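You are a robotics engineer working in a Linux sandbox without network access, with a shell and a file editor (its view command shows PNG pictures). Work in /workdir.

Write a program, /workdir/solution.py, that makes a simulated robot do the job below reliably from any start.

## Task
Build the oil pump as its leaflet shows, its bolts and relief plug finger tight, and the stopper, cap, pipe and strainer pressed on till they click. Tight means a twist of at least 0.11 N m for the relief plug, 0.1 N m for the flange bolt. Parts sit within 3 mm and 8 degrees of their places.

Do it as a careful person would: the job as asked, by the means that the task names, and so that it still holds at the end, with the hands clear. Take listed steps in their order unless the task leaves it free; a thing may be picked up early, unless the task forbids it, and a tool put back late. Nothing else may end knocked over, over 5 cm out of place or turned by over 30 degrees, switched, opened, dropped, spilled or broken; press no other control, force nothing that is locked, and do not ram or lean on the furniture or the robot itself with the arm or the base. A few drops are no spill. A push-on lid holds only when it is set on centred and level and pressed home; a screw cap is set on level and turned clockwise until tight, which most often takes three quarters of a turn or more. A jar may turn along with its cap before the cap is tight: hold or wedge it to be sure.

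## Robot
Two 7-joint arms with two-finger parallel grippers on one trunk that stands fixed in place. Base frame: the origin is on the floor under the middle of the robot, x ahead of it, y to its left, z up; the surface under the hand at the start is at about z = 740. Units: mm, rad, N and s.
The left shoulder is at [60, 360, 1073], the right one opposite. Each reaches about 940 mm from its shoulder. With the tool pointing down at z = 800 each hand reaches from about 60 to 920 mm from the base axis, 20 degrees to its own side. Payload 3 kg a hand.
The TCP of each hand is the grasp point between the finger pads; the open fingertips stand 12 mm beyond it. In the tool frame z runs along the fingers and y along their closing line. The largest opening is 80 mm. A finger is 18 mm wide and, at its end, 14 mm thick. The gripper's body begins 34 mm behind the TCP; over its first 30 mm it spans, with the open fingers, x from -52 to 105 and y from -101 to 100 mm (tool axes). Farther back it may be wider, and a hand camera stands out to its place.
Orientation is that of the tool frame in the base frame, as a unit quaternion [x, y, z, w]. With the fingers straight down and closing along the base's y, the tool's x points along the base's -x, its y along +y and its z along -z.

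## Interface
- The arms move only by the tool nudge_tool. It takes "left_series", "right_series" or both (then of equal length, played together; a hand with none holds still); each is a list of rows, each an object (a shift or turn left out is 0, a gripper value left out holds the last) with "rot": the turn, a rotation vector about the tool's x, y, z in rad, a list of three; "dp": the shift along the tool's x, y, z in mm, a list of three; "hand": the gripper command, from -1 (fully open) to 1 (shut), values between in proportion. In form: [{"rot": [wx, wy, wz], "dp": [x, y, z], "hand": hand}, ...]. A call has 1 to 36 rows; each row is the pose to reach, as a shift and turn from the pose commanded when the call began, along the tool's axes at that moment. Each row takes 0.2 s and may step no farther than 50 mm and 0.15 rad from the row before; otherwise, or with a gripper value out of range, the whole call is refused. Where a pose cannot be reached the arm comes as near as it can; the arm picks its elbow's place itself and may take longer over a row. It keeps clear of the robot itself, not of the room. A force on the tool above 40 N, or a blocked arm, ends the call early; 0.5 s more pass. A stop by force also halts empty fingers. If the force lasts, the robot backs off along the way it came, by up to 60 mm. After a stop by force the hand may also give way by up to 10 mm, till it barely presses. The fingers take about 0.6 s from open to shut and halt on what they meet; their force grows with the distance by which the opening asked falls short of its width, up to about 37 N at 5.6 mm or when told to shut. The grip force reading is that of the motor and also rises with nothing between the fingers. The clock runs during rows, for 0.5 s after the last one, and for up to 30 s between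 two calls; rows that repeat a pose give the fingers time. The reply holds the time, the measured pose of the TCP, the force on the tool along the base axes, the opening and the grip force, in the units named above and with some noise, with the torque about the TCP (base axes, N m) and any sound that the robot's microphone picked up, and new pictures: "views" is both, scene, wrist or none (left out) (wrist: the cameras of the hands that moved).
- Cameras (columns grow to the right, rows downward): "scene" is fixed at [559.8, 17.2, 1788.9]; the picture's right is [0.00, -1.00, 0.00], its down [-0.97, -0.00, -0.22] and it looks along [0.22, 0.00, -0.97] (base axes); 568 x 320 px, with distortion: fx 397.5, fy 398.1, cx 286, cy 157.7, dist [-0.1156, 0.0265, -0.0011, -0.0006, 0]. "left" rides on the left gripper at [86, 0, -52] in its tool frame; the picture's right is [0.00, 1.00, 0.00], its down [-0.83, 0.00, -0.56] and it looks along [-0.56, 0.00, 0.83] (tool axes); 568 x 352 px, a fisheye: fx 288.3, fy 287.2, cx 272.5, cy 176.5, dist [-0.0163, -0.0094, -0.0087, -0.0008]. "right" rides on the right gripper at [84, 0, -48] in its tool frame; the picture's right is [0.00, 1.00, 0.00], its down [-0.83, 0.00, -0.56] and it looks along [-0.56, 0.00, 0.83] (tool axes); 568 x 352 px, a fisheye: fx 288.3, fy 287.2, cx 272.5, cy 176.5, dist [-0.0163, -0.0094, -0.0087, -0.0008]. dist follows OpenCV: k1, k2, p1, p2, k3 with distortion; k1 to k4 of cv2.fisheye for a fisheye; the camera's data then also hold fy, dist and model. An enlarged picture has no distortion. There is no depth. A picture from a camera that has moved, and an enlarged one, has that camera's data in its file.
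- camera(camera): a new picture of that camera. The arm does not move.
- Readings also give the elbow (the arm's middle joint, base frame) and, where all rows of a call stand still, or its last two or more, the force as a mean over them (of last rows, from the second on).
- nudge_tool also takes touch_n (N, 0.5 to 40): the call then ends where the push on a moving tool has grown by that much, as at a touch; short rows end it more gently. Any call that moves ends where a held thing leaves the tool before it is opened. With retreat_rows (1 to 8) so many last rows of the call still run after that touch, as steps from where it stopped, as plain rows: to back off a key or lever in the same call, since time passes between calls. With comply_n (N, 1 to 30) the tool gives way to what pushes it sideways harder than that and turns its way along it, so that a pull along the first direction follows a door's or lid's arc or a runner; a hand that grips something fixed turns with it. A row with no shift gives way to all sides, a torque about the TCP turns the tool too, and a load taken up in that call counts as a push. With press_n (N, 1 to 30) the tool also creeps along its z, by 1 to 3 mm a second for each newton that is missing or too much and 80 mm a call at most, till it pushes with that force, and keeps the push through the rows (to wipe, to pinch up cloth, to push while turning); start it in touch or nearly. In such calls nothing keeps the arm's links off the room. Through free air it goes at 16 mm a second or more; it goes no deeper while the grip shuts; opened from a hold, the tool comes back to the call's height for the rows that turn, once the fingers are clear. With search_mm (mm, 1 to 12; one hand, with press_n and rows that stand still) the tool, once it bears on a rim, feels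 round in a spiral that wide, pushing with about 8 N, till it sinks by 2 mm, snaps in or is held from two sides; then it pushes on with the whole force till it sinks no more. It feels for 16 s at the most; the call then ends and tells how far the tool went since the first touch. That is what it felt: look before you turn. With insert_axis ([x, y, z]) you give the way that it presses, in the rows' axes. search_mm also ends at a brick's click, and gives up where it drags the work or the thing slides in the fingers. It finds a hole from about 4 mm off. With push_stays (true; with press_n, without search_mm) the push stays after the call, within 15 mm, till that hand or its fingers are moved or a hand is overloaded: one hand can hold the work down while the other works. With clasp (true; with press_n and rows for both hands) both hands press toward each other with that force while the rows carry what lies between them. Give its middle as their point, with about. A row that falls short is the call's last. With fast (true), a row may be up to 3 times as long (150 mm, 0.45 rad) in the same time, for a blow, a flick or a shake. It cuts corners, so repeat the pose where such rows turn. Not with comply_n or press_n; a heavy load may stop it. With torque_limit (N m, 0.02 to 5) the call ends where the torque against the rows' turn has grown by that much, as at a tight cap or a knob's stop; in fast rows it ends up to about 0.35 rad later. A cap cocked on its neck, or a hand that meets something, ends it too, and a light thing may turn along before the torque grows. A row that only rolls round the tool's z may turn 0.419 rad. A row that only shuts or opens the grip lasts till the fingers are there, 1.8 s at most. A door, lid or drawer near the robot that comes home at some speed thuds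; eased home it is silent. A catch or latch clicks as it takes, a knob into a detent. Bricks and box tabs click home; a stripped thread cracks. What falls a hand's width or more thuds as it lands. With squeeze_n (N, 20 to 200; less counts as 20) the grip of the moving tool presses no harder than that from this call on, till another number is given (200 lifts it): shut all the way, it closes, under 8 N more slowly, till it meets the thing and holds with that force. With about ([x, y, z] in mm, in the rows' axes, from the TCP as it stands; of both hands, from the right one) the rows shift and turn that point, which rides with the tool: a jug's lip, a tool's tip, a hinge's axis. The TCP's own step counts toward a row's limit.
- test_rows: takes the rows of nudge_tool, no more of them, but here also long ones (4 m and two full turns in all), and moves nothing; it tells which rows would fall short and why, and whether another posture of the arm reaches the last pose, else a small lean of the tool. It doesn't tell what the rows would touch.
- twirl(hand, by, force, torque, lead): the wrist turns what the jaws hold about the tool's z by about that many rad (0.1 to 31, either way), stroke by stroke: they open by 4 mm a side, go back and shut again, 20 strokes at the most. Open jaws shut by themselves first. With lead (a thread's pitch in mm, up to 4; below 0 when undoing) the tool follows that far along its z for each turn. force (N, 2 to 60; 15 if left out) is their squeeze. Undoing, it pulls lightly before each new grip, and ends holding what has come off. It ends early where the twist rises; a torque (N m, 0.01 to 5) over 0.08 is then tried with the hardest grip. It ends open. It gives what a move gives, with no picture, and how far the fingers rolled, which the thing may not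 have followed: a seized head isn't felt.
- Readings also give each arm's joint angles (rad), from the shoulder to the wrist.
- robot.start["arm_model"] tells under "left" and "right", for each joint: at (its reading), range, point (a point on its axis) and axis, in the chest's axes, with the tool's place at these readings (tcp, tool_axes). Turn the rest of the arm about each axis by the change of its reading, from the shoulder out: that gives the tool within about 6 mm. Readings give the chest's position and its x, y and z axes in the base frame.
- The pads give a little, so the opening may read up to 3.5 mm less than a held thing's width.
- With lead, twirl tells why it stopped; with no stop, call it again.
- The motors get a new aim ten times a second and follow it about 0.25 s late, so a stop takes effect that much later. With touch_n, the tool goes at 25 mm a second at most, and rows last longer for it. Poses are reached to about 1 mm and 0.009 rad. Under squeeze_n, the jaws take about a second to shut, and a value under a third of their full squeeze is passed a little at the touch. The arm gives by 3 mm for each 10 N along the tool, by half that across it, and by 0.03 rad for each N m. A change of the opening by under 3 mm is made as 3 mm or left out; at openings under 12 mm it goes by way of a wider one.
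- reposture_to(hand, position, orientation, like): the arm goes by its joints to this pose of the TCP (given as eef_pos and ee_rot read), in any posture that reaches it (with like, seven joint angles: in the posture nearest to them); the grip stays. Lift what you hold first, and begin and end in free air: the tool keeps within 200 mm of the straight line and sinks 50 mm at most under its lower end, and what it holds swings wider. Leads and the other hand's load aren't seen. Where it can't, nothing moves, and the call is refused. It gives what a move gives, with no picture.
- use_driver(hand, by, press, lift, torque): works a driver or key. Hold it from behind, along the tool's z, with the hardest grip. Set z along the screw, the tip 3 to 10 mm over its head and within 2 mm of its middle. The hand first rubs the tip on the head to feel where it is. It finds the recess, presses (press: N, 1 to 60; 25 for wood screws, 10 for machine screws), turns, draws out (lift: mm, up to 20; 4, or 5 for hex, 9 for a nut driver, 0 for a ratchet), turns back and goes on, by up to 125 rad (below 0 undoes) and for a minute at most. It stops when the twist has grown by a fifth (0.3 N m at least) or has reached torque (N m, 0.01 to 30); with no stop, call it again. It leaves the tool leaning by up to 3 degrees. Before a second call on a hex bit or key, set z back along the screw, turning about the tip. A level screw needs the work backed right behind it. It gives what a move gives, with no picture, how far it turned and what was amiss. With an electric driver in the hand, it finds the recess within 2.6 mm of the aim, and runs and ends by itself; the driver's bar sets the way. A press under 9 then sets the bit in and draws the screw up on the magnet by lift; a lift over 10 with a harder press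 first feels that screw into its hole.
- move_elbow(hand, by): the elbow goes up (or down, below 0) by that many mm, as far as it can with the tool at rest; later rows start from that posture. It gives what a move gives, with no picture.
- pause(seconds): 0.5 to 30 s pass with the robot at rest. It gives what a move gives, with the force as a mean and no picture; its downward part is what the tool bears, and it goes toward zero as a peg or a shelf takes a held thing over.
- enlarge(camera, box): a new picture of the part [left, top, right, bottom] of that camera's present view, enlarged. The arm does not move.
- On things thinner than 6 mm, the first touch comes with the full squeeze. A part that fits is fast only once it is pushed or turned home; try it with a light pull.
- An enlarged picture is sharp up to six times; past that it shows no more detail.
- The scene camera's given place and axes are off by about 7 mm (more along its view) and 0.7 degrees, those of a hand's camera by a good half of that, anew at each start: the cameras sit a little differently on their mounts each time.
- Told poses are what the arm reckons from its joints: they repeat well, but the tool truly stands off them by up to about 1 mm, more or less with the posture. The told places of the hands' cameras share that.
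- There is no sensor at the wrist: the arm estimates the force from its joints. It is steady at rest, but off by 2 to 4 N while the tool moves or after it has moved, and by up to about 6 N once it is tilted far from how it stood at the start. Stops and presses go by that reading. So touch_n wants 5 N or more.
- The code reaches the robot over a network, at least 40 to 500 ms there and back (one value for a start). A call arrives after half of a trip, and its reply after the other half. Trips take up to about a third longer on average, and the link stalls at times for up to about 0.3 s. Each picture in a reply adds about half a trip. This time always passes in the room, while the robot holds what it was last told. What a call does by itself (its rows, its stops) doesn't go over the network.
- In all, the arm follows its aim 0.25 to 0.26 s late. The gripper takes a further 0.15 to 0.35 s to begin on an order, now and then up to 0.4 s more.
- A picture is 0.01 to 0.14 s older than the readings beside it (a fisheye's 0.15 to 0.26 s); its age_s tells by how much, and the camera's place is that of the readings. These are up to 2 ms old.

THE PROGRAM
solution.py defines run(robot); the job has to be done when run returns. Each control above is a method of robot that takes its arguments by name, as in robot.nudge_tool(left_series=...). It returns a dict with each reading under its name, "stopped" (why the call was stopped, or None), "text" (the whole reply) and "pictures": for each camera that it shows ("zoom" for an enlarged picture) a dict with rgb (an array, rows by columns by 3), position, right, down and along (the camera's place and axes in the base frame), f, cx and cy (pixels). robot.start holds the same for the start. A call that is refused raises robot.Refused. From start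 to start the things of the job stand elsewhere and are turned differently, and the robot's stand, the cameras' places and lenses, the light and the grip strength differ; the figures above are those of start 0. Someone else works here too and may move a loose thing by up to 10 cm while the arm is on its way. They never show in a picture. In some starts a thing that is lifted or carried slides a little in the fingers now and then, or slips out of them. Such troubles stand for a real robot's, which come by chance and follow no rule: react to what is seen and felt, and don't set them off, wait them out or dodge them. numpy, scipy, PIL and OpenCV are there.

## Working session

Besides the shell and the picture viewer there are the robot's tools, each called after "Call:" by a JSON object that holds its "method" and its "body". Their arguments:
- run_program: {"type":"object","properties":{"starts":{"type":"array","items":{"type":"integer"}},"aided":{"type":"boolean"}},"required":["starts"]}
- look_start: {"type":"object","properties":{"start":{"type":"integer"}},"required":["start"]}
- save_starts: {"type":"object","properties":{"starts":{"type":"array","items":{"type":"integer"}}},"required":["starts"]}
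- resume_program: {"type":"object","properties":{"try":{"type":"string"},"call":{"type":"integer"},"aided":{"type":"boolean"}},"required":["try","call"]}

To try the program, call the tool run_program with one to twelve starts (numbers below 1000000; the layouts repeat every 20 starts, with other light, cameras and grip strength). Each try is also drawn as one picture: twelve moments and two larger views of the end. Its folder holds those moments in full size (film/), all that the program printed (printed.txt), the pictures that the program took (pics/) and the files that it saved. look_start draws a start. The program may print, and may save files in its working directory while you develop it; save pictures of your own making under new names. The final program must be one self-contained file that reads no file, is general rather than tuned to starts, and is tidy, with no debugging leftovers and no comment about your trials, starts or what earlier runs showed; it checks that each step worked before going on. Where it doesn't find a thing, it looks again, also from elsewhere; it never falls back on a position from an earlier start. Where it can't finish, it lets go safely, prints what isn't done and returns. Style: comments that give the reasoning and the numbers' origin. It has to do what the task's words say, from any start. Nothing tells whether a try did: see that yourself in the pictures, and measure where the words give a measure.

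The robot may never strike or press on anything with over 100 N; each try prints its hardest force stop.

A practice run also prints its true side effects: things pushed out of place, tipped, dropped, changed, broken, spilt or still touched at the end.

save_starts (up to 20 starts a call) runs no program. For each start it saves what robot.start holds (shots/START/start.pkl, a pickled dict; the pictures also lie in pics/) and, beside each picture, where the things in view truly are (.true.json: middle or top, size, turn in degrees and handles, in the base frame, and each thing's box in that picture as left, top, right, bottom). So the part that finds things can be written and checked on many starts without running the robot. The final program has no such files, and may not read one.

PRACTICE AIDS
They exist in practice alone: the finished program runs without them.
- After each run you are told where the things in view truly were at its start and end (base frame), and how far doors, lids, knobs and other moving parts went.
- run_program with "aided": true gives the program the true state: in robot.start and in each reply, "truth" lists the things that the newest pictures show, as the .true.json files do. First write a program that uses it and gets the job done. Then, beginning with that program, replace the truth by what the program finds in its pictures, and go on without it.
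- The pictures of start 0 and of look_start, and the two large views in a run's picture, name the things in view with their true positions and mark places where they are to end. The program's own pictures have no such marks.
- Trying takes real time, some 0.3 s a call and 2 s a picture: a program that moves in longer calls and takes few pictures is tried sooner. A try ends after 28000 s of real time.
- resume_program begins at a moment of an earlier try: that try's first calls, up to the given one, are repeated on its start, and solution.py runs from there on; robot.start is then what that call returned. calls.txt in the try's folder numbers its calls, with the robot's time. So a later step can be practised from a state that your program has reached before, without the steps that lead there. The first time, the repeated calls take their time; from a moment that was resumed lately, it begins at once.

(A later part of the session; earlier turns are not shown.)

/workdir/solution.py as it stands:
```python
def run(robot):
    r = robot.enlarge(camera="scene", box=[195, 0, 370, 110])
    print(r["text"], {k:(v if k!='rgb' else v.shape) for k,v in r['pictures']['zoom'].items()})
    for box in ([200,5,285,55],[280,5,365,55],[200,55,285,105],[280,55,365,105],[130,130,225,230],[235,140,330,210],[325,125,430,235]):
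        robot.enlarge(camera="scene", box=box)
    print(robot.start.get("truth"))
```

View /workdir/m0.png

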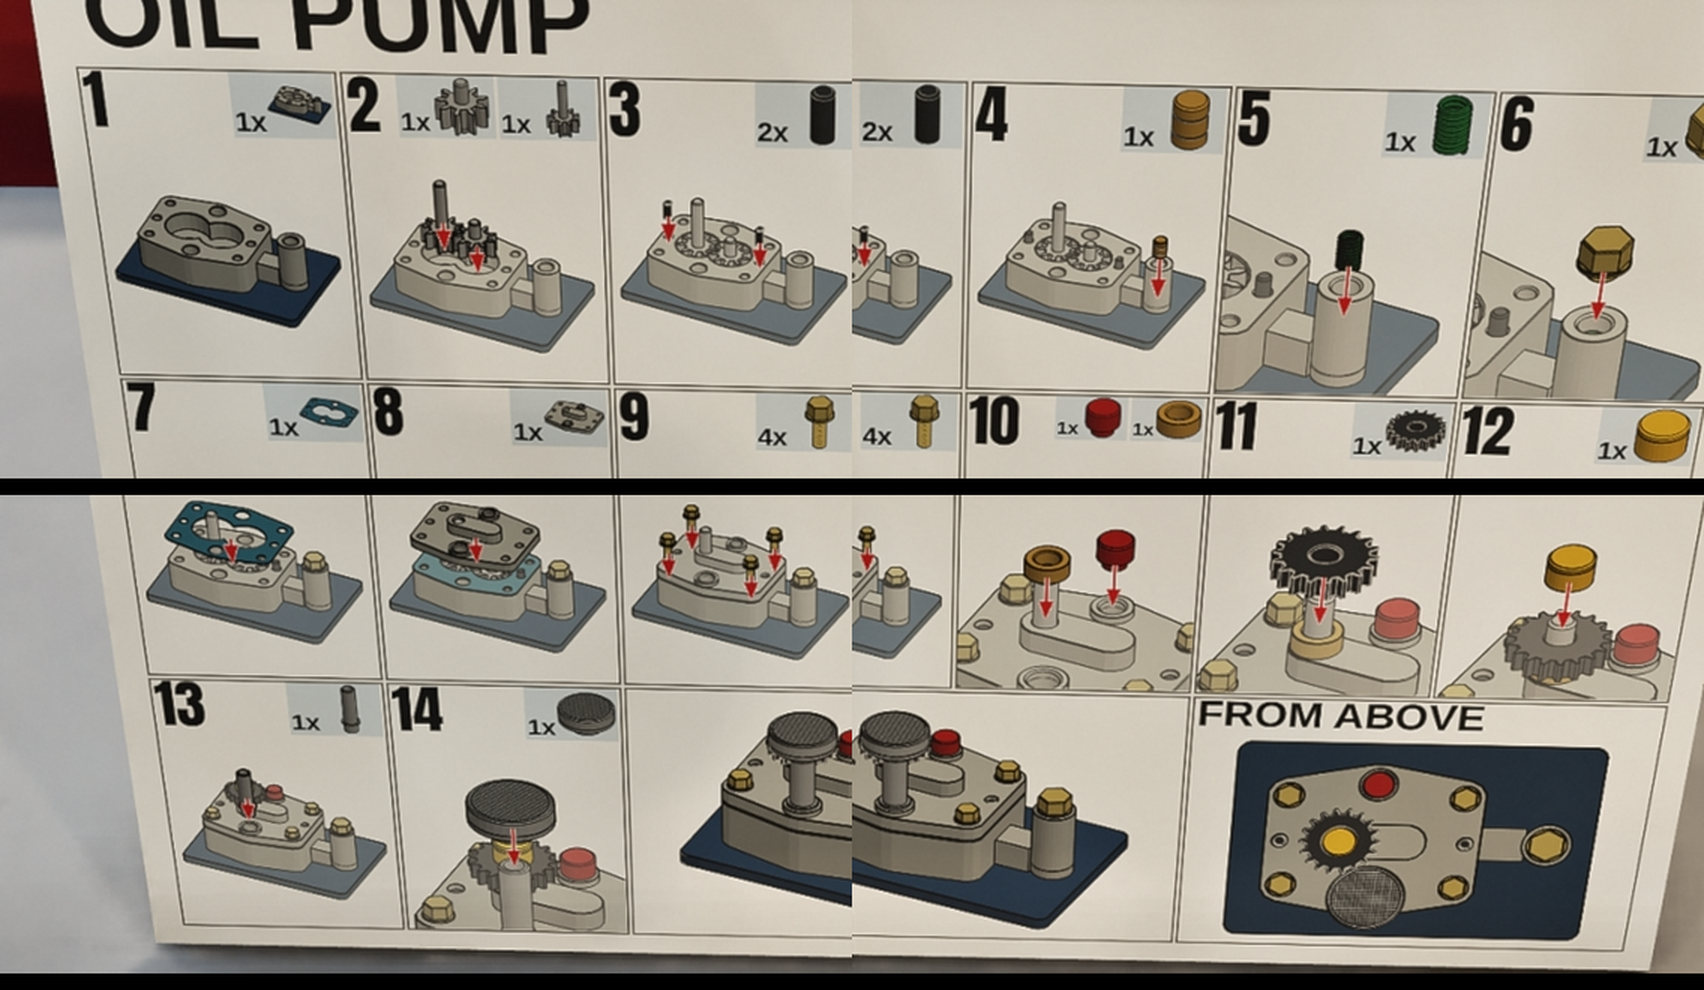

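View /workdir/m1.png

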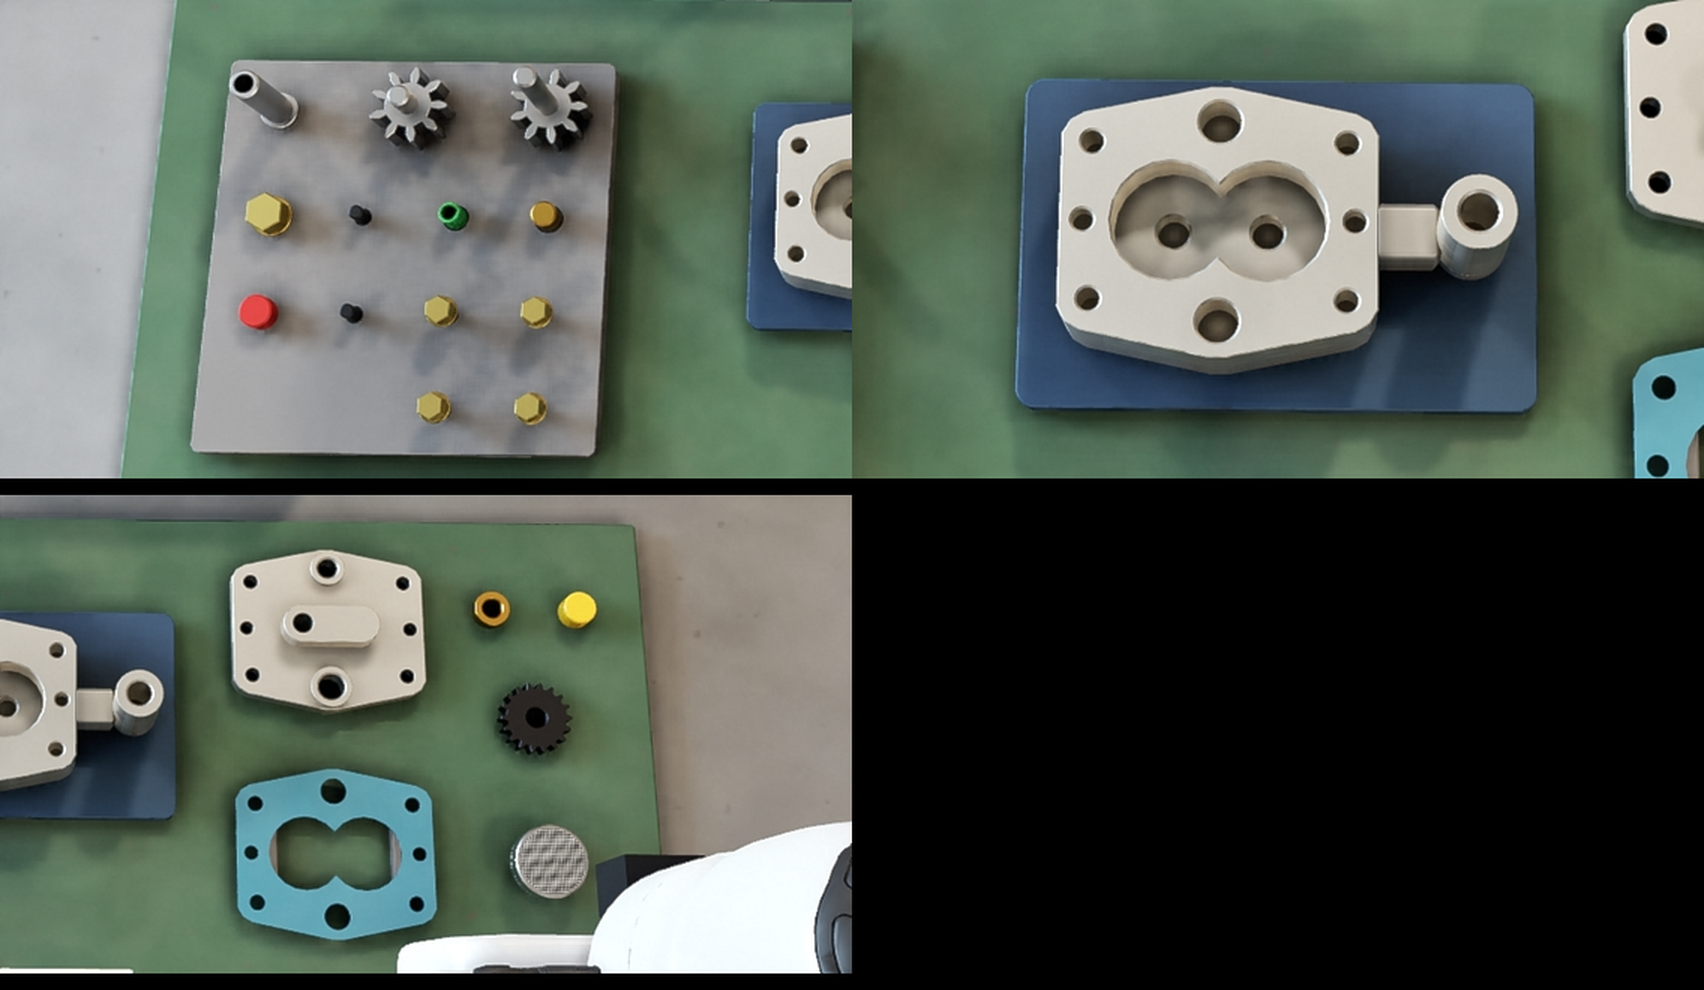

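View /workdir/runs/002_start0/film.png

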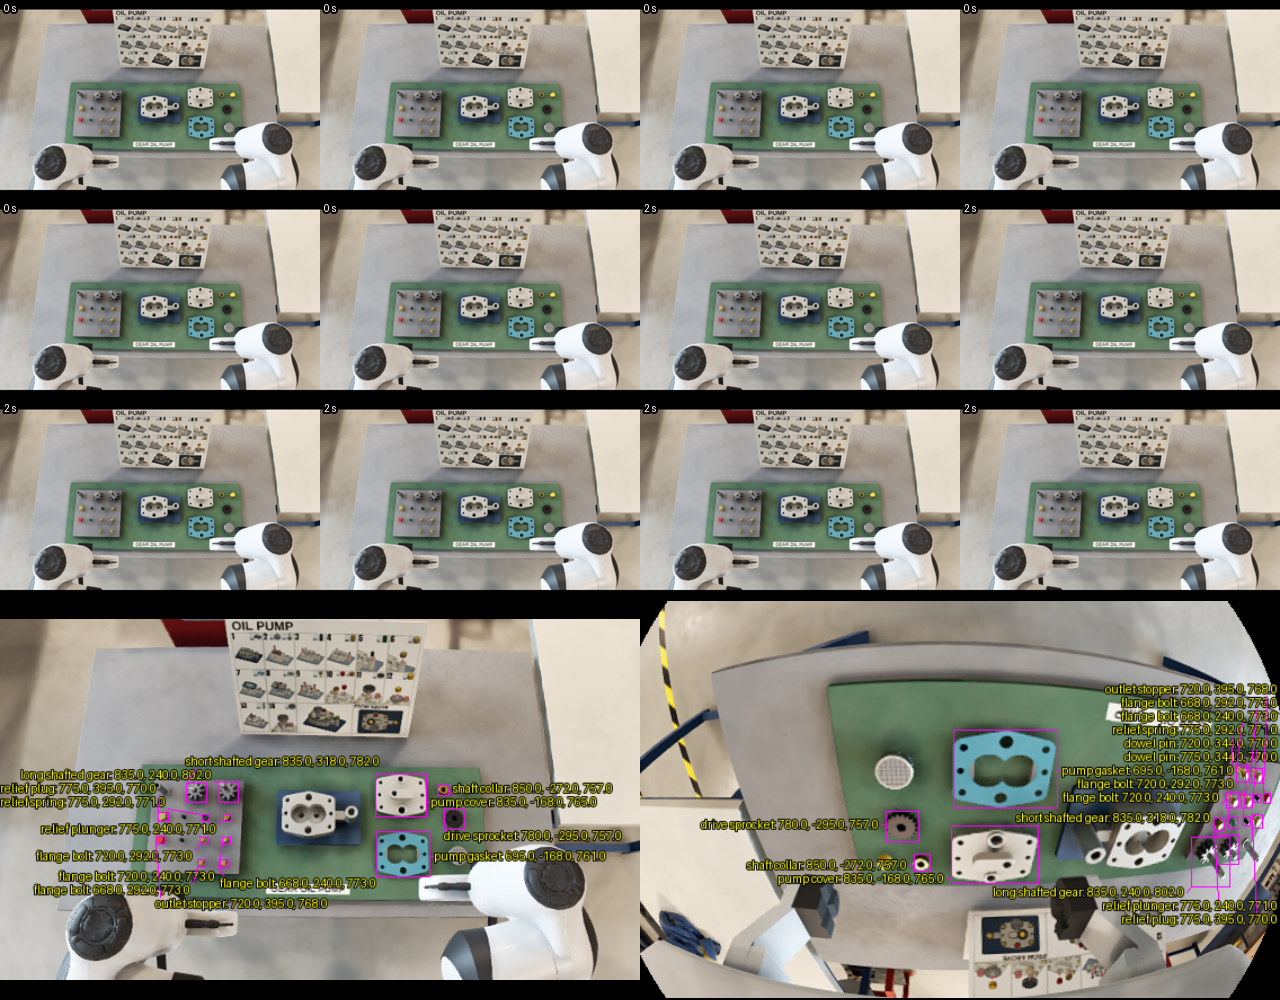

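```bash
cd /workdir; cat runs/002_start0/printed.txt | head -30; ls runs/002_start0/film; python3 - <<'E'
import json,pickle,numpy as np
np.set_printoptions(precision=1,suppress=True,linewidth=200)
for i in range(20):
    s=pickle.load(open(f'/workdir/shots/{i}/start.pkl','rb'))
    T={}
    for c in ['scene','left','right']:
        for t in json.load(open(f'/workdir/shots/{i}/pics/000_{c}.true.json'))['things']:
            T[(t['name'],tuple(t['centre']))]=t
    T=list(T.values())
    g=[t for t in T if t['name']=='long shafted gear'][0]
    a=np.radians(g['yaw']+90); R=np.array([[np.cos(a),np.sin(a)],[-np.sin(a),np.cos(a)]])
    print(i,g['centre'],g['yaw'],'chest',s['chest position'],s['chest axes'][0],'L',s['left_eef_pos'],s['left_ee_rot'],'R',s['right_eef_pos'],s['right_ee_rot'], 'cam',s['pictures']['scene']['position'], s['pictures']['scene']['f'],s['pictures']['left']['f'], s['pictures']['left']['model'], s['pictures']['left']['rgb'].shape)
    print('    ',' '.join(f"{t['name'].split()[-1][:5]}{R@(np.array(t['centre'][:2])-g['centre'][:2])}{t['yaw']-g['yaw']:.0f}" for t in T))
E
```

```text
2.81 times; it has an f, cx and cy of its own {'position': array([ 559.8,   17.2, 1788.9]), 'right': array([ 0.0043, -1.    ,  0.    ]), 'down': array([-0.9749, -0.0042, -0.2226]), 'along': array([ 0.2226,  0.001 , -0.9749]), 'f': 1118.4, 'cx': 294.0, 'cy': 453.1, 'age_s': 0.034, 'rgb': (319, 568, 3)}
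[{'name': 'long shafted gear', 'centre': [835.0, 240.0, 802.0], 'size': [43.0, 43.0, 92.0], 'yaw': -90.0, 'tilt': 0, 'foot_top_z': [756.0, 848.0]}, {'name': 'short shafted gear', 'centre': [835.0, 318.0, 782.0], 'size': [43.0, 43.0, 52.0], 'yaw': -90.0, 'tilt': 0, 'foot_top_z': [756.0, 808.0]}, {'name': 'dowel pin', 'centre': [775.0, 344.0, 770.0], 'size': [8.0, 8.0, 21.0], 'yaw': -90.0, 'tilt': 0, 'foot_top_z': [760.0, 781.0]}, {'name': 'dowel pin', 'centre': [720.0, 344.0, 770.0], 'size': [8.0, 8.0, 21.0], 'yaw': -90.0, 'tilt': 0, 'foot_top_z': [760.0, 781.0]}, {'name': 'relief plunger', 'centre': [775.0, 240.0, 771.0], 'size': [14.0, 14.0, 22.0], 'yaw': -90.0, 'tilt': 0, 'foot_top_z': [760.0, 782.0]}, {'name': 'relief spring', 'centre': [775.0, 292.0, 771.0], 'size': [12.0, 12.0, 23.0], 'yaw': -90.0, 'tilt': 0, 'foot_top_z': [760.0, 783.0]}, {'name': 'pump gasket', 'centre': [695.0, -168.0, 761.0], 'size': [119.0, 103.0, 2.0], 'yaw': -90.0, 'tilt': 0, 'foot_top_z': [760.0, 762.0]}, {'name': 'pump cover', 'centre': [835.0, -168.0, 765.0], 'size': [119.0, 103.0, 26.0], 'yaw': -90.0, 'tilt': 0, 'foot_top_z': [752.0, 778.0]}, {'name': 'shaft collar', 'centre': [850.0, -272.0, 757.0], 'size': [22.0, 22.0, 10.0], 'yaw': -90.0, 'tilt': 0, 'foot_top_z': [752.0, 762.0]}, {'name': 'drive sprocket', 'centre': [780.0, -295.0, 757.0], 'size': [44.0, 44.0, 11.0], 'yaw': -90.0, 'tilt': 0, 'foot_top_z': [752.0, 763.0]}, {'name': 'relief plug', 'centre': [775.0, 395.0, 770.0], 'size': [23.0, 23.0, 20.0], 'yaw': -90.0, 'tilt': 0, 'foot_top_z': [760.0, 780.0]}, {'name': 'flange bolt', 'centre': [720.0, 240.0, 773.0], 'size': [17.0, 17.0, 36.0], 'yaw': -90.0, 'tilt': 0, 'foot_top_z': [755.0, 791.0]}, {'name': 'flange bolt', 'centre': [720.0, 292.0, 773.0], 'size': [17.0, 17.0, 36.0], 'yaw':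 -90.0, 'tilt': 0, 'foot_top_z': [755.0, 791.0]}, {'name': 'flange bolt', 'centre': [668.0, 240.0, 773.0], 'size': [17.0, 17.0, 36.0], 'yaw': -90.0, 'tilt': 0, 'foot_top_z': [755.0, 791.0]}, {'name': 'flange bolt', 'centre': [668.0, 292.0, 773.0], 'size': [17.0, 17.0, 36.0], 'yaw': -90.0, 'tilt': 0, 'foot_top_z': [755.0, 791.0]}, {'name': 'outlet stopper', 'centre': [720.0, 395.0, 768.0], 'size': [18.0, 18.0, 19.0], 'yaw': -90.0, 'tilt': 0, 'foot_top_z': [759.0, 778.0]}]
00_0s.png
01_0s.png
02_0s.png
03_0s.png
04_0s.png
05_0s.png
06_2s.png
07_2s.png
08_2s.png
09_2s.png
10_2s.png
11_2s.png
0 [835.0, 240.0, 802.0] -90.0 chest [-0.2, 0.0, 1073.2] [1.0, 0.0, 0.0] L [545.7, 247.3, 1046.4] [0.0, 1.0, 0.0, 0.0] R [600.3, -235.4, 1031.6] [0.0, 1.0, 0.0, 0.0] cam [ 559.8   17.2 1788.9] 397.5 288.3 fisheye (352, 568, 3)
     gear[0. 0.]0 gear[ 0. 78.]0 pin[-60. 104.]0 pin[-115.  104.]0 plung[-60.   0.]0 sprin[-60.  52.]0 gaske[-140. -408.]0 cover[   0. -408.]0 colla[  15. -512.]0 sproc[ -55. -535.]0 plug[-60. 155.]0 bolt[-115.    0.]0 bolt[-115.   52.]0 bolt[-167.    0.]0 bolt[-167.   52.]0 stopp[-115.  155.]0
1 [835.0, 240.0, 802.0] -90.0 chest [-0.0, -0.1, 1073.0] [1.0, 0.0, 0.0] L [487.8, 202.2, 1090.8] [0.0, 1.0, 0.0, 0.0] R [588.1, -172.1, 1026.0] [0.0, 1.0, 0.0, 0.0] cam [ 521.9 -165.9 1754.7] 380.7 288.3 fisheye (352, 568, 3)
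     gear[0. 0.]0 gear[ 0. 78.]0 pin[-60. 104.]0 pin[-115.  104.]0 plung[-60.   0.]0 sprin[-60.  52.]0 gaske[-140. -408.]0 cover[   0. -408.]0 colla[  15. -512.]0 sproc[ -55. -535.]0 plug[-60. 155.]0 bolt[-115.    0.]0 bolt[-115.   52.]0 bolt[-167.    0.]0 bolt[-167.   52.]0 stopp[-115.  155.]0
2 [835.0, 239.0, 802.0] -90.0 chest [-0.3, 0.1, 1073.0] [1.0, -0.0004, 0.0] L [355.0, 659.2, 1035.9] [0.0, 1.0, 0.0, 0.0] R [613.9, -298.5, 1092.1] [0.001, 1.0, 0.0, 0.0] cam [ 513.4 -842.  1176.1] 396.0 288.3 fisheye (352, 568, 3)
     gear[0. 0.]0 gear[ 0. 78.]0 pin[-60. 105.]0 pin[-115.  105.]0 plung[-60.   1.]0 sprin[-60.  53.]0 gaske[-140. -407.]0 cover[   0. -407.]0 colla[  15. -511.]0 sproc[ -55. -534.]0 plug[-60. 156.]0 bolt[-115.    1.]0 bolt[-115.   53.]0 bolt[-167.    1.]0 bolt[-167.   53.]0 stopp[-115.  156.]0
3 [835.0, 239.0, 802.0] -90.0 chest [0.1, -0.0, 1073.1] [1.0, -0.0004, 0.0] L [354.6, 659.1, 1040.4] [0.0, 1.0, 0.0, 0.0] R [641.9, -272.8, 1111.8] [0.0, 1.0, 0.0, 0.0] cam [ 382.5   29.7 1933.8] 397.5 288.3 fisheye (352, 568, 3)
     gear[0. 0.]0 gear[ 0. 78.]0 pin[-60. 105.]0 pin[-115.  105.]0 plung[-60.   1.]0 sprin[-60.  53.]0 gaske[-140. -407.]0 cover[   0. -407.]0 colla[  15. -511.]0 sproc[ -55. -534.]0 plug[-60. 156.]0 bolt[-115.    1.]0 bolt[-115.   53.]0 bolt[-167.    1.]0 bolt[-167.   53.]0 stopp[-115.  156.]0
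4 [835.0, 239.0, 802.0] -90.0 chest [0.0, -0.0, 1073.0] [1.0, -0.0004, 0.0] L [582.4, 292.9, 1107.3] [0.0, 1.0, 0.0, 0.001] R [561.9, -172.4, 1053.5] [0.001, 1.0, 0.0, 0.0] cam [ 463.6 -146.7 1739.5] 397.5 288.3 fisheye (352, 568, 3)
     gear[0. 0.]0 gear[ 0. 78.]0 pin[-60. 105.]0 pin[-115.  105.]0 plung[-60.   1.]0 sprin[-60.  53.]0 gaske[-140. -407.]0 cover[   0. -407.]0 colla[  15. -511.]0 sproc[ -55. -534.]0 plug[-60. 156.]0 bolt[-115.    1.]0 bolt[-115.   53.]0 bolt[-167.    1.]0 bolt[-167.   53.]0 stopp[-115.  156.]0
5 [835.0, 239.0, 802.0] -90.0 chest [-0.1, 0.2, 1073.0] [1.0, -0.0004, 0.0] L [605.2, 345.7, 1003.9] [0.001, 1.0, 0.001, 0.0] R [536.2, -217.3, 1035.1] [0.001, 1.0, 0.001, 0.0] cam [ 465.7   83.8 1765.7] 370.7 288.3 fisheye (352, 568, 3)
     gear[0. 0.]0 gear[ 0. 78.]0 pin[-60. 105.]0 pin[-115.  105.]0 plung[-60.   1.]0 sprin[-60.  53.]0 gaske[-140. -407.]0 cover[   0. -407.]0 colla[  15. -511.]0 sproc[ -55. -534.]0 plug[-60. 156.]0 bolt[-115.    1.]0 bolt[-115.   53.]0 bolt[-167.    1.]0 bolt[-167.   53.]0 stopp[-115.  156.]0
6 [835.0, 239.0, 802.0] -90.0 chest [0.2, -0.0, 1073.1] [1.0, -0.0004, 0.0] L [480.6, 207.9, 1073.6] [0.001, 1.0, 0.0, 0.0] R [518.6, -184.7, 1103.7] [0.001, 1.0, 0.0, 0.0] cam [ 522.5   51.7 1790.5] 397.5 288.3 fisheye (352, 568, 3)
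     gear[0. 0.]0 gear[ 0. 78.]0 pin[-60. 105.]0 pin[-115.  105.]0 plung[-60.   1.]0 sprin[-60.  53.]0 gaske[-140. -407.]0 cover[   0. -407.]0 colla[  15. -511.]0 sproc[ -55. -534.]0 plug[-60. 156.]0 bolt[-115.    1.]0 bolt[-115.   53.]0 bolt[-167.    1.]0 bolt[-167.   53.]0 stopp[-115.  156.]0
7 [835.0, 239.0, 802.0] -90.0 chest [0.0, -0.0, 1072.9] [1.0, -0.0004, 0.0] L [459.9, 268.3, 1084.7] [-0.001, 1.0, -0.001, 0.0] R [617.4, -297.2, 1012.5] [0.0, 1.0, 0.0, 0.0] cam [ 385.5  420.3 1631.1] 334.4 288.3 fisheye (352, 568, 3)
     gear[0. 0.]0 gear[ 0. 78.]0 pin[-60. 105.]0 pin[-115.  105.]0 plung[-60.   1.]0 sprin[-60.  53.]0 gaske[-140. -407.]0 cover[   0. -407.]0 colla[  15. -511.]0 sproc[ -55. -534.]0 plug[-60. 156.]0 bolt[-115.    1.]0 bolt[-115.   53.]0 bolt[-167.    1.]0 bolt[-167.   53.]0 stopp[-115.  156.]0
8 [835.0, 240.0, 802.0] -90.0 chest [-0.1, -0.2, 1073.1] [1.0, 0.0, 0.0] L [472.1, 274.1, 1043.1] [0.0, 1.0, 0.0, 0.0] R [504.3, -133.0, 1078.8] [-0.001, 1.0, -0.001, -0.001] cam [ 431.4  143.2 1738.6] 397.5 288.3 fisheye (352, 568, 3)
     gear[0. 0.]0 gear[ 0. 78.]0 pin[-60. 104.]0 pin[-115.  104.]0 plung[-60.   0.]0 sprin[-60.  52.]0 gaske[-140. -408.]0 cover[   0. -408.]0 colla[  15. -512.]0 sproc[ -55. -535.]0 plug[-60. 155.]0 bolt[-115.    0.]0 bolt[-115.   52.]0 bolt[-167.    0.]0 bolt[-167.   52.]0 stopp[-115.  155.]0
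9 [835.0, 239.0, 802.0] -90.0 chest [0.1, -0.3, 1073.0] [1.0, -0.0004, 0.0] L [631.5, 247.5, 1056.4] [0.0, 1.0, 0.0, 0.0] R [582.9, -169.6, 1077.7] [0.001, 1.0, 0.0, 0.0] cam [ 207.7  909.3 1644.2] 397.5 288.3 fisheye (352, 568, 3)
     gear[0. 0.]0 gear[ 0. 78.]0 pin[-60. 105.]0 pin[-115.  105.]0 plung[-60.   1.]0 sprin[-60.  53.]0 gaske[-140. -407.]0 cover[   0. -407.]0 colla[  15. -511.]0 sproc[ -55. -534.]0 plug[-60. 156.]0 bolt[-115.    1.]0 bolt[-115.   53.]0 bolt[-167.    1.]0 bolt[-167.   53.]0 stopp[-115.  156.]0
10 [835.0, 239.0, 802.0] -90.0 chest [-0.0, -0.2, 1072.9] [1.0, -0.0004, 0.0] L [534.4, 299.7, 1078.7] [0.0, 1.0, 0.0, -0.001] R [614.2, -190.9, 1078.4] [0.0, 1.0, 0.0, 0.0] cam [ 460.7  160.1 1748.4] 371.9 288.3 fisheye (352, 568, 3)
     gear[0. 0.]0 gear[ 0. 78.]0 pin[-60. 105.]0 pin[-115.  105.]0 plung[-60.   1.]0 sprin[-60.  53.]0 gaske[-140. -407.]0 cover[   0. -407.]0 colla[  15. -511.]0 sproc[ -55. -534.]0 plug[-60. 156.]0 bolt[-115.    1.]0 bolt[-115.   53.]0 bolt[-167.    1.]0 bolt[-167.   53.]0 stopp[-115.  156.]0
11 [835.0, 239.0, 802.0] -90.0 chest [-0.0, -0.1, 1072.9] [1.0, -0.0004, 0.0] L [439.7, 745.9, 1016.8] [0.0, 1.0, 0.001, 0.0] R [671.2, -182.4, 1056.7] [0.001, 1.0, 0.0, 0.0] cam [ 245.   706.7 1737.8] 397.5 288.3 fisheye (352, 568, 3)
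     gear[0. 0.]0 gear[ 0. 78.]0 pin[-60. 105.]0 pin[-115.  105.]0 plung[-60.   1.]0 sprin[-60.  53.]0 gaske[-140. -407.]0 cover[   0. -407.]0 colla[  15. -511.]0 sproc[ -55. -534.]0 plug[-60. 156.]0 bolt[-115.    1.]0 bolt[-115.   53.]0 bolt[-167.    1.]0 bolt[-167.   53.]0 stopp[-115.  156.]0
12 [835.0, 240.0, 802.0] -90.0 chest [-0.0, 0.2, 1073.0] [1.0, 0.0, 0.0] L [564.2, 270.5, 1076.0] [0.001, 1.0, 0.002, 0.002] R [623.9, -189.6, 1068.6] [0.001, 1.0, 0.001, 0.0] cam [ 569.4   66.8 1782.9] 382.6 288.3 fisheye (352, 568, 3)
     gear[0. 0.]0 gear[ 0. 78.]0 pin[-60. 104.]0 pin[-115.  104.]0 plung[-60.   0.]0 sprin[-60.  52.]0 gaske[-140. -408.]0 cover[   0. -408.]0 colla[  15. -512.]0 sproc[ -55. -535.]0 plug[-60. 155.]0 bolt[-115.    0.]0 bolt[-115.   52.]0 bolt[-167.    0.]0 bolt[-167.   52.]0 stopp[-115.  155.]0
13 [835.0, 239.0, 802.0] -90.0 chest [-0.1, 0.0, 1072.9] [1.0, -0.0004, 0.0] L [544.7, 269.7, 1025.3] [0.0, 1.0, 0.0, 0.0] R [614.8, -195.5, 1084.7] [0.001, 1.0, 0.0, -0.001] cam [ 544.5  219.  1763.7] 388.0 288.3 fisheye (352, 568, 3)
     gear[0. 0.]0 gear[ 0. 78.]0 pin[-60. 105.]0 pin[-115.  105.]0 plung[-60.   1.]0 sprin[-60.  53.]0 gaske[-140. -407.]0 cover[   0. -407.]0 colla[  15. -511.]0 sproc[ -55. -534.]0 plug[-60. 156.]0 bolt[-115.    1.]0 bolt[-115.   53.]0 bolt[-167.    1.]0 bolt[-167.   53.]0 stopp[-115.  156.]0
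14 [835.0, 240.0, 802.0] -90.0 chest [0.1, 0.0, 1073.0] [1.0, 0.0, 0.0] L [570.2, 320.7, 1018.2] [0.0, 1.0, 0.0, 0.0] R [633.6, -290.9, 1076.3] [0.001, 1.0, 0.0, 0.0] cam [ 525.3  526.4 1617.7] 309.2 288.3 fisheye (352, 568, 3)
     gear[0. 0.]0 gear[ 0. 78.]0 pin[-60. 104.]0 pin[-115.  104.]0 plung[-60.   0.]0 sprin[-60.  52.]0 gaske[-140. -408.]0 cover[   0. -408.]0 colla[  15. -512.]0 sproc[ -55. -535.]0 plug[-60. 155.]0 bolt[-115.    0.]0 bolt[-115.   52.]0 bolt[-167.    0.]0 bolt[-167.   52.]0 stopp[-115.  155.]0
15 [835.0, 239.0, 802.0] -90.0 chest [0.2, 0.0, 1073.1] [1.0, -0.0004, 0.0] L [612.3, 329.2, 1082.0] [-0.001, 1.0, 0.0, 0.001] R [483.0, -199.2, 1021.6] [0.001, 1.0, 0.0, 0.0] cam [  76.   535.1 1160.1] 397.5 288.3 fisheye (352, 568, 3)
     gear[0. 0.]0 gear[ 0. 78.]0 pin[-60. 105.]0 pin[-115.  105.]0 plung[-60.   1.]0 sprin[-60.  53.]0 gaske[-140. -407.]0 cover[   0. -407.]0 colla[  15. -511.]0 sproc[ -55. -534.]0 plug[-60. 156.]0 bolt[-115.    1.]0 bolt[-115.   53.]0 bolt[-167.    1.]0 bolt[-167.   53.]0 stopp[-115.  156.]0
16 [835.0, 239.0, 802.0] -90.0 chest [0.1, -0.1, 1072.9] [1.0, -0.0004, 0.0] L [508.1, 217.9, 1104.6] [0.0, 1.0, 0.0, 0.0] R [648.6, -208.6, 1085.7] [0.0, 1.0, 0.0, -0.001] cam [ 509.4  156.7 1764.5] 389.7 288.3 fisheye (352, 568, 3)
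     gear[0. 0.]0 gear[ 0. 78.]0 pin[-60. 105.]0 pin[-115.  105.]0 plung[-60.   1.]0 sprin[-60.  53.]0 gaske[-140. -407.]0 cover[   0. -407.]0 colla[  15. -511.]0 sproc[ -55. -534.]0 plug[-60. 156.]0 bolt[-115.    1.]0 bolt[-115.   53.]0 bolt[-167.    1.]0 bolt[-167.   53.]0 stopp[-115.  156.]0
17 [835.0, 239.0, 802.0] -90.0 chest [-0.1, 0.1, 1073.2] [1.0, -0.0004, 0.0] L [523.3, 217.7, 1108.6] [0.0, 1.0, 0.0, 0.0] R [525.7, -139.8, 1068.8] [0.001, 1.0, 0.0, 0.0] cam [ 565.9  125.  1782.3] 396.1 288.3 fisheye (352, 568, 3)
     gear[0. 0.]0 gear[ 0. 78.]0 pin[-60. 105.]0 pin[-115.  105.]0 plung[-60.   1.]0 sprin[-60.  53.]0 gaske[-140. -407.]0 cover[   0. -407.]0 colla[  15. -511.]0 sproc[ -55. -534.]0 plug[-60. 156.]0 bolt[-115.    1.]0 bolt[-115.   53.]0 bolt[-167.    1.]0 bolt[-167.   53.]0 stopp[-115.  156.]0
18 [835.0, 239.0, 802.0] -90.0 chest [-0.0, 0.0, 1072.8] [1.0, -0.0004, 0.0] L [354.7, 658.9, 1046.8] [0.001, 1.0, 0.0, 0.0] R [515.8, -245.9, 1064.8] [0.0, 1.0, 0.0, 0.0] cam [ 345.7   62.3 1922.7] 397.5 288.3 fisheye (352, 568, 3)
     gear[0. 0.]0 gear[ 0. 78.]0 pin[-60. 105.]0 pin[-115.  105.]0 plung[-60.   1.]0 sprin[-60.  53.]0 gaske[-140. -407.]0 cover[   0. -407.]0 colla[  15. -511.]0 sproc[ -55. -534.]0 plug[-60. 156.]0 bolt[-115.    1.]0 bolt[-115.   53.]0 bolt[-167.    1.]0 bolt[-167.   53.]0 stopp[-115.  156.]0
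19 [835.0, 239.0, 802.0] -90.0 chest [-0.1, 0.1, 1073.0] [1.0, -0.0004, 0.0] L [575.3, 342.5, 1082.5] [0.001, 1.0, 0.0, 0.0] R [617.6, -172.2, 1047.9] [0.0, 1.0, 0.0, 0.0] cam [ 484.9   31.6 1759.5] 371.5 288.3 fisheye (352, 568, 3)
     gear[0. 0.]0 gear[ 0. 78.]0 pin[-60. 105.]0 pin[-115.  105.]0 plung[-60.   1.]0 sprin[-60.  53.]0 gaske[-140. -407.]0 cover[   0. -407.]0 colla[  15. -511.]0 sproc[ -55. -534.]0 plug[-60. 156.]0 bolt[-115.    1.]0 bolt[-115.   53.]0 bolt[-167.    1.]0 bolt[-167.   53.]0 stopp[-115.  156.]0
```

```bash
mkdir -p /workdir/dev; cd /workdir; cat > dev/geo.py <<'E'
import json, numpy as np, cv2
from PIL import Image
def load(path):
    d=json.load(open(path[:-4]+'.json'))
    for k in ('position','right','down','along'): d[k]=np.array(d[k],float)
    d['rgb']=np.array(Image.open(path).convert('RGB'))
    return d
def ray(p,u,v):
    d=p['along']+p['right']*(u-p['cx'])/p['f']+p['down']*(v-p['cy'])/p['f']
    return d/np.linalg.norm(d)
def onz(p,u,v,z):
    d=ray(p,u,v); return p['position']+d*(z-p['position'][2])/d[2]
E
python3 - <<'E'
import sys; sys.path.insert(0,'/workdir/dev')
from geo import *
np.set_printoptions(precision=1,suppress=True)
t=load('/workdir/runs/002_start0/pics/006_zoom.png');b=load('/workdir/runs/002_start0/pics/007_zoom.png');r=load('/workdir/runs/002_start0/pics/008_zoom.png')
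print('bolt',onz(t,534/1.5,310/1.5,791),'(720,240)')
print('pipe',onz(t,280/1.5,112/1.5,770))
print('collar',onz(r,491/1.5,(608-495)/1.5,762),'(850,-272)')
print('gasket hole',onz(r,333/1.5,(791-495)/1.5,762),onz(r,337/1.5,(916-495)/1.5,762))
print('cap',onz(r,577/1.5,(608-495)/1.5,766),'strainer',onz(r,551/1.5,(860-495)/1.5,770))
for n,(u,v) in dict(b1=(1091,140),b2=(1347,143),b3=(1086,298),b4=(1347,299),d1=(1080,218),d2=(1355,221),p1=(1220,120),p2=(1218,320),tw=(1479,210)).items():
    print(n,onz(b,(u-852)/1.5,v/1.5,795))
E
```

```text
bolt [688.5 237.7 791. ] (720,240)
pipe [802.1 390.8 770. ]
collar [ 813.6 -269.8  762. ] (850,-272)
gasket hole [ 698.7 -167.4  762. ] [ 623.6 -167.1  762. ]
cap [ 812.8 -322.   766. ] strainer [ 656.8 -294.7  770. ]
b1 [779.   97.3 795. ]
b2 [778.3   1.2 795. ]
b3 [719.1  97.8 795. ]
b4 [719.1   1.1 795. ]
d1 [749.2 100.7 795. ]
d2 [748.5  -1.8 795. ]
p1 [787.   48.9 795. ]
p2 [711.1  48.8 795. ]
tw [752.9 -48.1 795. ]
```

```bash
cd /workdir; cat > dev/base0.py <<'E'
import numpy as np, time
from scipy.spatial.transform import Rotation as Rot
np.set_printoptions(precision=2,suppress=True,linewidth=200)
DOWN=np.diag([-1.,1,-1])
def ori(yaw=0,tilt=0):
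    return Rot.from_euler('z',yaw,degrees=True).as_matrix()@Rot.from_euler('y',-tilt,degrees=True).as_matrix()@DOWN
class Arm:
    def __init__(s,robot,side):
        s.robot=robot; s.side=side; s.take(robot.start)
    def take(s,r):
        s.r=r
        s.p=np.array(r[s.side+'_eef_pos']); s.R=Rot.from_quat(r[s.side+'_ee_rot']).as_matrix()
        s.gap=r[s.side+'_finger_gap']; s.F=np.array(r[s.side+'_wrist_force'])
    def rows(s,p,R,step=45,rstep=0.14):
        dp=s.R.T@(np.array(p)-s.p); w=Rot.from_matrix(s.R.T@R).as_rotvec()
        n=max(1,int(np.ceil(max(np.linalg.norm(dp)/step,np.linalg.norm(w)/rstep))))
        return [dict(dp=(dp*k/n).tolist(),rot=(w*k/n).tolist()) for k in range(1,n+1)]
    def go(s,p,R=None,step=45,hand=None,hold=0,**kw):
        R=s.R if R is None else R
        rows=s.rows(p,R,step); rows+= [dict(rows[-1]) for _ in range(hold)]
        if hand is not None:
            for r in rows: r['hand']=hand
        r=s.robot.nudge_tool(**{s.side+'_series':rows},**kw); s.take(r); return r
    def test(s,p,R):
        dp=s.R.T@(np.array(p)-s.p); w=Rot.from_matrix(s.R.T@R).as_rotvec()
        return s.robot.test_rows(**{s.side+'_series':[dict(dp=dp.tolist(),rot=w.tolist())]})['text']
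E
cat dev/base0.py > solution.py; cat >> solution.py <<'E'
def run(robot):
    L=Arm(robot,'left'); R=Arm(robot,'right')
    for p,yaw,t in [((780,67,850),-25,0),((780,33,850),-25,0),((810,2,820),-25,0),((810,2,820),-25,8),((810,2,820),-25,12),((780,-47,830),-25,12),((810,98,820),-25,0),((750,2,820),-25,0)]:
        print('L',p,yaw,t,L.test(p,ori(yaw,t)))
    for p,yaw,t in [((780,50,850),25,0),((780,50,850),25,12),((780,-47,830),25,0),((850,-272,757),0,0),((835,-168,770),0,0)]:
        print('R',p,yaw,t,R.test(p,ori(yaw,t)))
    t0=time.time()
    r=L.go((740,60,900),ori(0,0),views='wrist'); print(r['text'],time.time()-t0)
    print([t['name'] for t in r.get('truth',[])])
    t0=time.time()
    r=robot.enlarge(camera='left',box=[180,120,370,240]); print(r['text'],time.time()-t0, r.get('truth'))
    r=L.go((740,60,900),ori(-60,0),views='wrist'); print(r['text'])
    r=L.go((740,330,880),ori(0,0),views='wrist'); print(r['text']); print([t['name'] for t in r.get('truth',[])])
    r=R.go((760,-290,860),ori(0,0),views='wrist'); print(r['text']); print(r.get('truth'))
    r=R.go((760,-290,860),ori(0,0),views='wrist',hand=1,hold=4); print(r['text'])
E
```

```text
(no output)
```

Call:
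{"method": "run_program", "body": {"starts": [0], "aided": true}}

```text
start 0: the program ran to its end; ended at 15 s after 19 calls; force stops 0; side effects: none; picture: runs/003_start0/film.png
truly, at the start (base frame, mm): long shafted gear middle [835.0, 240.0, 802.0], turned -90.0 degrees; short shafted gear middle [835.0, 318.0, 782.0], turned -90.0 degrees; dowel pin middle [775.0, 344.0, 770.0], turned -90.0 degrees; dowel pin middle [720.0, 344.0, 770.0], turned -90.0 degrees; relief plunger middle [775.0, 240.0, 771.0], turned -90.0 degrees; relief spring middle [775.0, 292.0, 771.0], turned -90.0 degrees; pump gasket middle [695.0, -168.0, 761.0], turned -90.0 degrees; pump cover middle [835.0, -168.0, 765.0], turned -90.0 degrees; shaft collar middle [850.0, -272.0, 757.0], turned -90.0 degrees; drive sprocket middle [780.0, -295.0, 757.0], turned -90.0 degrees; relief plug middle [775.0, 395.0, 770.0], turned -90.0 degrees; flange bolt middle [720.0, 240.0, 773.0], turned -90.0 degrees; flange bolt middle [720.0, 292.0, 773.0], turned -90.0 degrees; flange bolt middle [668.0, 240.0, 773.0], turned -90.0 degrees; flange bolt middle [668.0, 292.0, 773.0], turned -90.0 degrees; outlet stopper middle [720.0, 395.0, 768.0], turned -90.0 degrees
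truly, at the end (base frame, mm): long shafted gear middle [835.0, 240.0, 802.0], turned -90.0 degrees; short shafted gear middle [835.0, 318.0, 782.0], turned -90.0 degrees; dowel pin middle [775.0, 344.0, 770.0], turned -90.0 degrees; dowel pin middle [720.0, 344.0, 770.0], turned -90.0 degrees; relief plunger middle [775.0, 240.0, 771.0], turned -90.0 degrees; relief spring middle [775.0, 292.0, 771.0], turned -90.0 degrees; pump gasket middle [695.0, -168.0, 761.0], turned -90.0 degrees; pump cover middle [835.0, -168.0, 765.0], turned -90.0 degrees; shaft collar middle [850.0, -272.0, 757.0], turned -90.0 degrees; drive sprocket middle [780.0, -295.0, 757.0], turned -90.0 degrees; relief plug middle [775.0, 395.0, 770.0], turned -90.0 degrees; flange bolt middle [720.0, 240.0, 773.0], turned -90.0 degrees; flange bolt middle [720.0, 292.0, 773.0], turned -90.0 degrees; flange bolt middle [668.0, 240.0, 773.0], turned -90.0 degrees; flange bolt middle [668.0, 292.0, 773.0], turned -90.0 degrees; outlet stopper middle [720.0, 395.0, 768.0], turned -90.0 degrees
 771.0], 'size': [14.0, 14.0, 22.0], 'yaw': -90.0, 'tilt': 0, 'foot_top_z': [760.0, 782.0]}, {'name': 'relief spring', 'centre': [775.0, 292.0, 771.0], 'size': [12.0, 12.0, 23.0], 'yaw': -90.0, 'tilt': 0, 'foot_top_z': [760.0, 783.0]}, {'name': 'pump gasket', 'centre': [695.0, -168.0, 761.0], 'size': [119.0, 103.0, 2.0], 'yaw': -90.0, 'tilt': 0, 'foot_top_z': [760.0, 762.0]}, {'name': 'pump cover', 'centre': [835.0, -168.0, 765.0], 'size': [119.0, 103.0, 26.0], 'yaw': -90.0, 'tilt': 0, 'foot_top_z': [752.0, 778.0]}, {'name': 'shaft collar', 'centre': [850.0, -272.0, 757.0], 'size': [22.0, 22.0, 10.0], 'yaw': -90.0, 'tilt': 0, 'foot_top_z': [752.0, 762.0]}, {'name': 'drive sprocket', 'centre': [780.0, -295.0,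 757.0], 'size': [44.0, 44.0, 11.0], 'yaw': -90.0, 'tilt': 0, 'foot_top_z': [752.0, 763.0]}, {'name': 'relief plug', 'centre': [775.0, 395.0, 770.0], 'size': [23.0, 23.0, 20.0], 'yaw': -90.0, 'tilt': 0, 'foot_top_z': [760.0, 780.0]}, {'name': 'flange bolt', 'centre': [720.0, 240.0, 773.0], 'size': [17.0, 17.0, 36.0], 'yaw': -90.0, 'tilt': 0, 'foot_top_z': [755.0, 791.0]}, {'name': 'flange bolt', 'centre': [720.0, 292.0, 773.0], 'size': [17.0, 17.0, 36.0], 'yaw': -90.0, 'tilt': 0, 'foot_top_z': [755.0, 791.0]}, {'name': 'flange bolt', 'centre': [668.0, 240.0, 773.0], 'size': [17.0, 17.0, 36.0], 'yaw': -90.0, 'tilt': 0, 'foot_top_z': [755.0, 791.0]}, {'name': 'flange bolt', 'centre': [668.0, 292.0, 773.0], 'size': [17.0, 17.0, 36.0], 'yaw': -90.0, 'tilt': 0, 'foot_top_z': [755.0, 791.0]}, {'name': 'outlet stopper', 'centre': [720.0, 395.0, 768.0], 'size': [18.0, 18.0, 19.0], 'yaw': -90.0, 'tilt': 0, 'foot_top_z': [759.0, 778.0]}]
clock: 14.5
left_eef_pos: [740.9, 329.8, 879.8]
left_ee_rot: [0.003, 1.0, -0.002, -0.002]
left_wrist_force: [1.4, 2.0, 1.5]
left_mean force: [1.45, 1.89, 1.49]
left_torque: [-0.31, 0.11, 0.01]
left_finger_gap: 79.9
left_grip_force: 0.0
left_joint angles: [-0.035, 0.63, 0.091, 1.669, -0.066, 0.848, 0.077]
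left_elbow: [312.9, 361.1, 1279.9]
right_eef_pos: [760.5, -289.3, 859.4]
right_ee_rot: [0.0, 1.0, 0.0, -0.001]
right_wrist_force: [-1.6, 0.1, 2.9]
right_mean force: [-0.95, 0.49, 2.39]
right_torque: [0.06, -0.11, 0.11]
right_finger_gap: 0.0
right_grip_force: 28.8
right_joint angles: [0.07, 0.726, 0.037, 1.555, -0.033, 0.86, 0.119]
right_elbow: [330.8, -338.0, 1254.0]
right joints allow a turn about the tool's z of: [2.269, -4.189]
chest position: [-0.2, 0.0, 1073.2]
chest axes: [[1.0, 0.0, 0.0], [0.0, 1.0, 0.0], [0.0, 0.0, 1.0]]
```

```bash
cd /workdir; grep -v "^left_\|^right_\|^chest\|^\[{" runs/003_start0/printed.txt | cut -c1-420 | head -60; grep "eef_pos\|ee_rot" runs/003_start0/printed.txt | head -30; ls runs/003_start0/pics/*.png
```

```text
L (780, 67, 850) -25 0 every row is in reach
L (780, 33, 850) -25 0 every row is in reach
L (810, 2, 820) -25 0 left hand would fall short: row 1 (row 1: the arm is stretched; short by 30.0 mm and 0.035 rad; no clear posture reaches the last pose from here; it does with the tool turned by [-0.227, -0.471, 0.0] rad about the base axes)
L (810, 2, 820) -25 8 every row is in reach
L (810, 2, 820) -25 12 every row is in reach
L (780, -47, 830) -25 12 every row is in reach
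L (810, 98, 820) -25 0 every row is in reach
L (750, 2, 820) -25 0 every row is in reach
R (780, 50, 850) 25 0 right hand would fall short: row 1 (row 1: the arm is stretched; short by 27.0 mm and 0.035 rad; no clear posture reaches the last pose from here; it does with the tool turned by [0.227, -0.471, 0.0] rad about the base axes)
R (780, 50, 850) 25 12 every row is in reach
R (780, -47, 830) 25 0 every row is in reach
R (850, -272, 757) 0 0 every row is in reach
R (835, -168, 770) 0 0 every row is in reach
clock: 5.0
left joints allow a turn about the tool's z of: [4.363, -1.745]
['long shafted gear', 'short shafted gear', 'dowel pin', 'dowel pin', 'relief plunger', 'relief spring', 'pump gasket', 'pump cover', 'shaft collar', 'drive sprocket', 'relief plug', 'flange bolt', 'flange bolt', 'flange bolt', 'flange bolt', 'outlet stopper']
2.82 times; it has an f, cx and cy of its own 1.580946922302246 [{'name': 'long shafted gear', 'centre': [835.0, 240.0, 802.0], 'size': [43.0, 43.0, 92.0], 'yaw': -90.0, 'tilt': 0, 'foot_top_z': [756.0, 848.0]}, {'name': 'short shafted gear', 'centre': [835.0, 318.0, 782.0], 'size': [43.0, 43.0, 52.0], 'yaw': -90.0, 'tilt': 0, 'foot_top_z': [756.0, 808.0]}, {'name': 'dowel pin', 'centre': [775.0, 344.0, 770.0], 'size
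clock: 8.4
left joints allow a turn about the tool's z of: [3.316, -2.793]
clock: 10.8
left joints allow a turn about the tool's z of: [4.189, -2.443]
['long shafted gear', 'short shafted gear', 'dowel pin', 'dowel pin', 'relief plunger', 'relief spring', 'pump gasket', 'pump cover', 'shaft collar', 'drive sprocket', 'relief plug', 'flange bolt', 'flange bolt', 'flange bolt', 'flange bolt', 'outlet stopper']
clock: 12.7
right joints allow a turn about the tool's z of: [2.269, -4.189]
clock: 14.5
right joints allow a turn about the tool's z of: [2.269, -4.189]
left_eef_pos: [740.4, 60.1, 900.7]
left_ee_rot: [0.0, 1.0, 0.0, 0.0]
right_eef_pos: [600.3, -235.3, 1031.6]
right_ee_rot: [0.0, 1.0, 0.0, 0.0]
left_eef_pos: [739.7, 59.8, 898.2]
left_ee_rot: [0.498, 0.867, 0.002, 0.0]
right_eef_pos: [600.3, -235.4, 1031.6]
right_ee_rot: [0.0, 1.0, 0.0, 0.0]
left_eef_pos: [740.7, 329.3, 880.1]
left_ee_rot: [0.003, 1.0, -0.002, -0.002]
right_eef_pos: [600.2, -235.7, 1031.7]
right_ee_rot: [0.0, 1.0, 0.0, 0.0]
left_eef_pos: [740.6, 329.8, 880.0]
left_ee_rot: [0.003, 1.0, -0.002, -0.001]
right_eef_pos: [759.5, -290.2, 860.8]
right_ee_rot: [-0.001, 1.0, 0.0, -0.001]
left_eef_pos: [740.9, 329.8, 879.8]
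left_ee_rot: [0.003, 1.0, -0.002, -0.002]
right_eef_pos: [760.5, -289.3, 859.4]
right_ee_rot: [0.0, 1.0, 0.0, -0.001]
runs/003_start0/pics/000_left.png
runs/003_start0/pics/000_right.png
runs/003_start0/pics/000_scene.png
runs/003_start0/pics/014_left.png
runs/003_start0/pics/016_zoom.png
runs/003_start0/pics/017_left.png
runs/003_start0/pics/018_left.png
runs/003_start0/pics/020_right.png
runs/003_start0/pics/021_right.png
```

```bash
cd /workdir; cat > dev/mont.py <<'E'
import sys
from PIL import Image, ImageDraw
def mont(files,cols=3,scale=1.0,out='/workdir/m0.png'):
    ims=[Image.open(f).convert('RGB') for f in files]
    w=int(max(i.width for i in ims)*scale); h=int(max(i.height for i in ims)*scale)
    rows=(len(ims)+cols-1)//cols
    W=Image.new('RGB',(w*min(cols,len(ims)),h*rows))
    for k,(i,f) in enumerate(zip(ims,files)):
        i=i.resize((int(i.width*scale),int(i.height*scale)),Image.LANCZOS)
        ImageDraw.Draw(i).text((3,3),f.split('/')[-1][:-4],fill=(255,0,255))
        W.paste(i,(w*(k%cols),h*(k//cols)))
    W.save(out)
if __name__=='__main__':
    mont(sys.argv[3:],int(sys.argv[1]),float(sys.argv[2]))
E
python3 dev/mont.py 3 1 runs/003_start0/pics/0[12]*.png
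```

```text
(no output)
```

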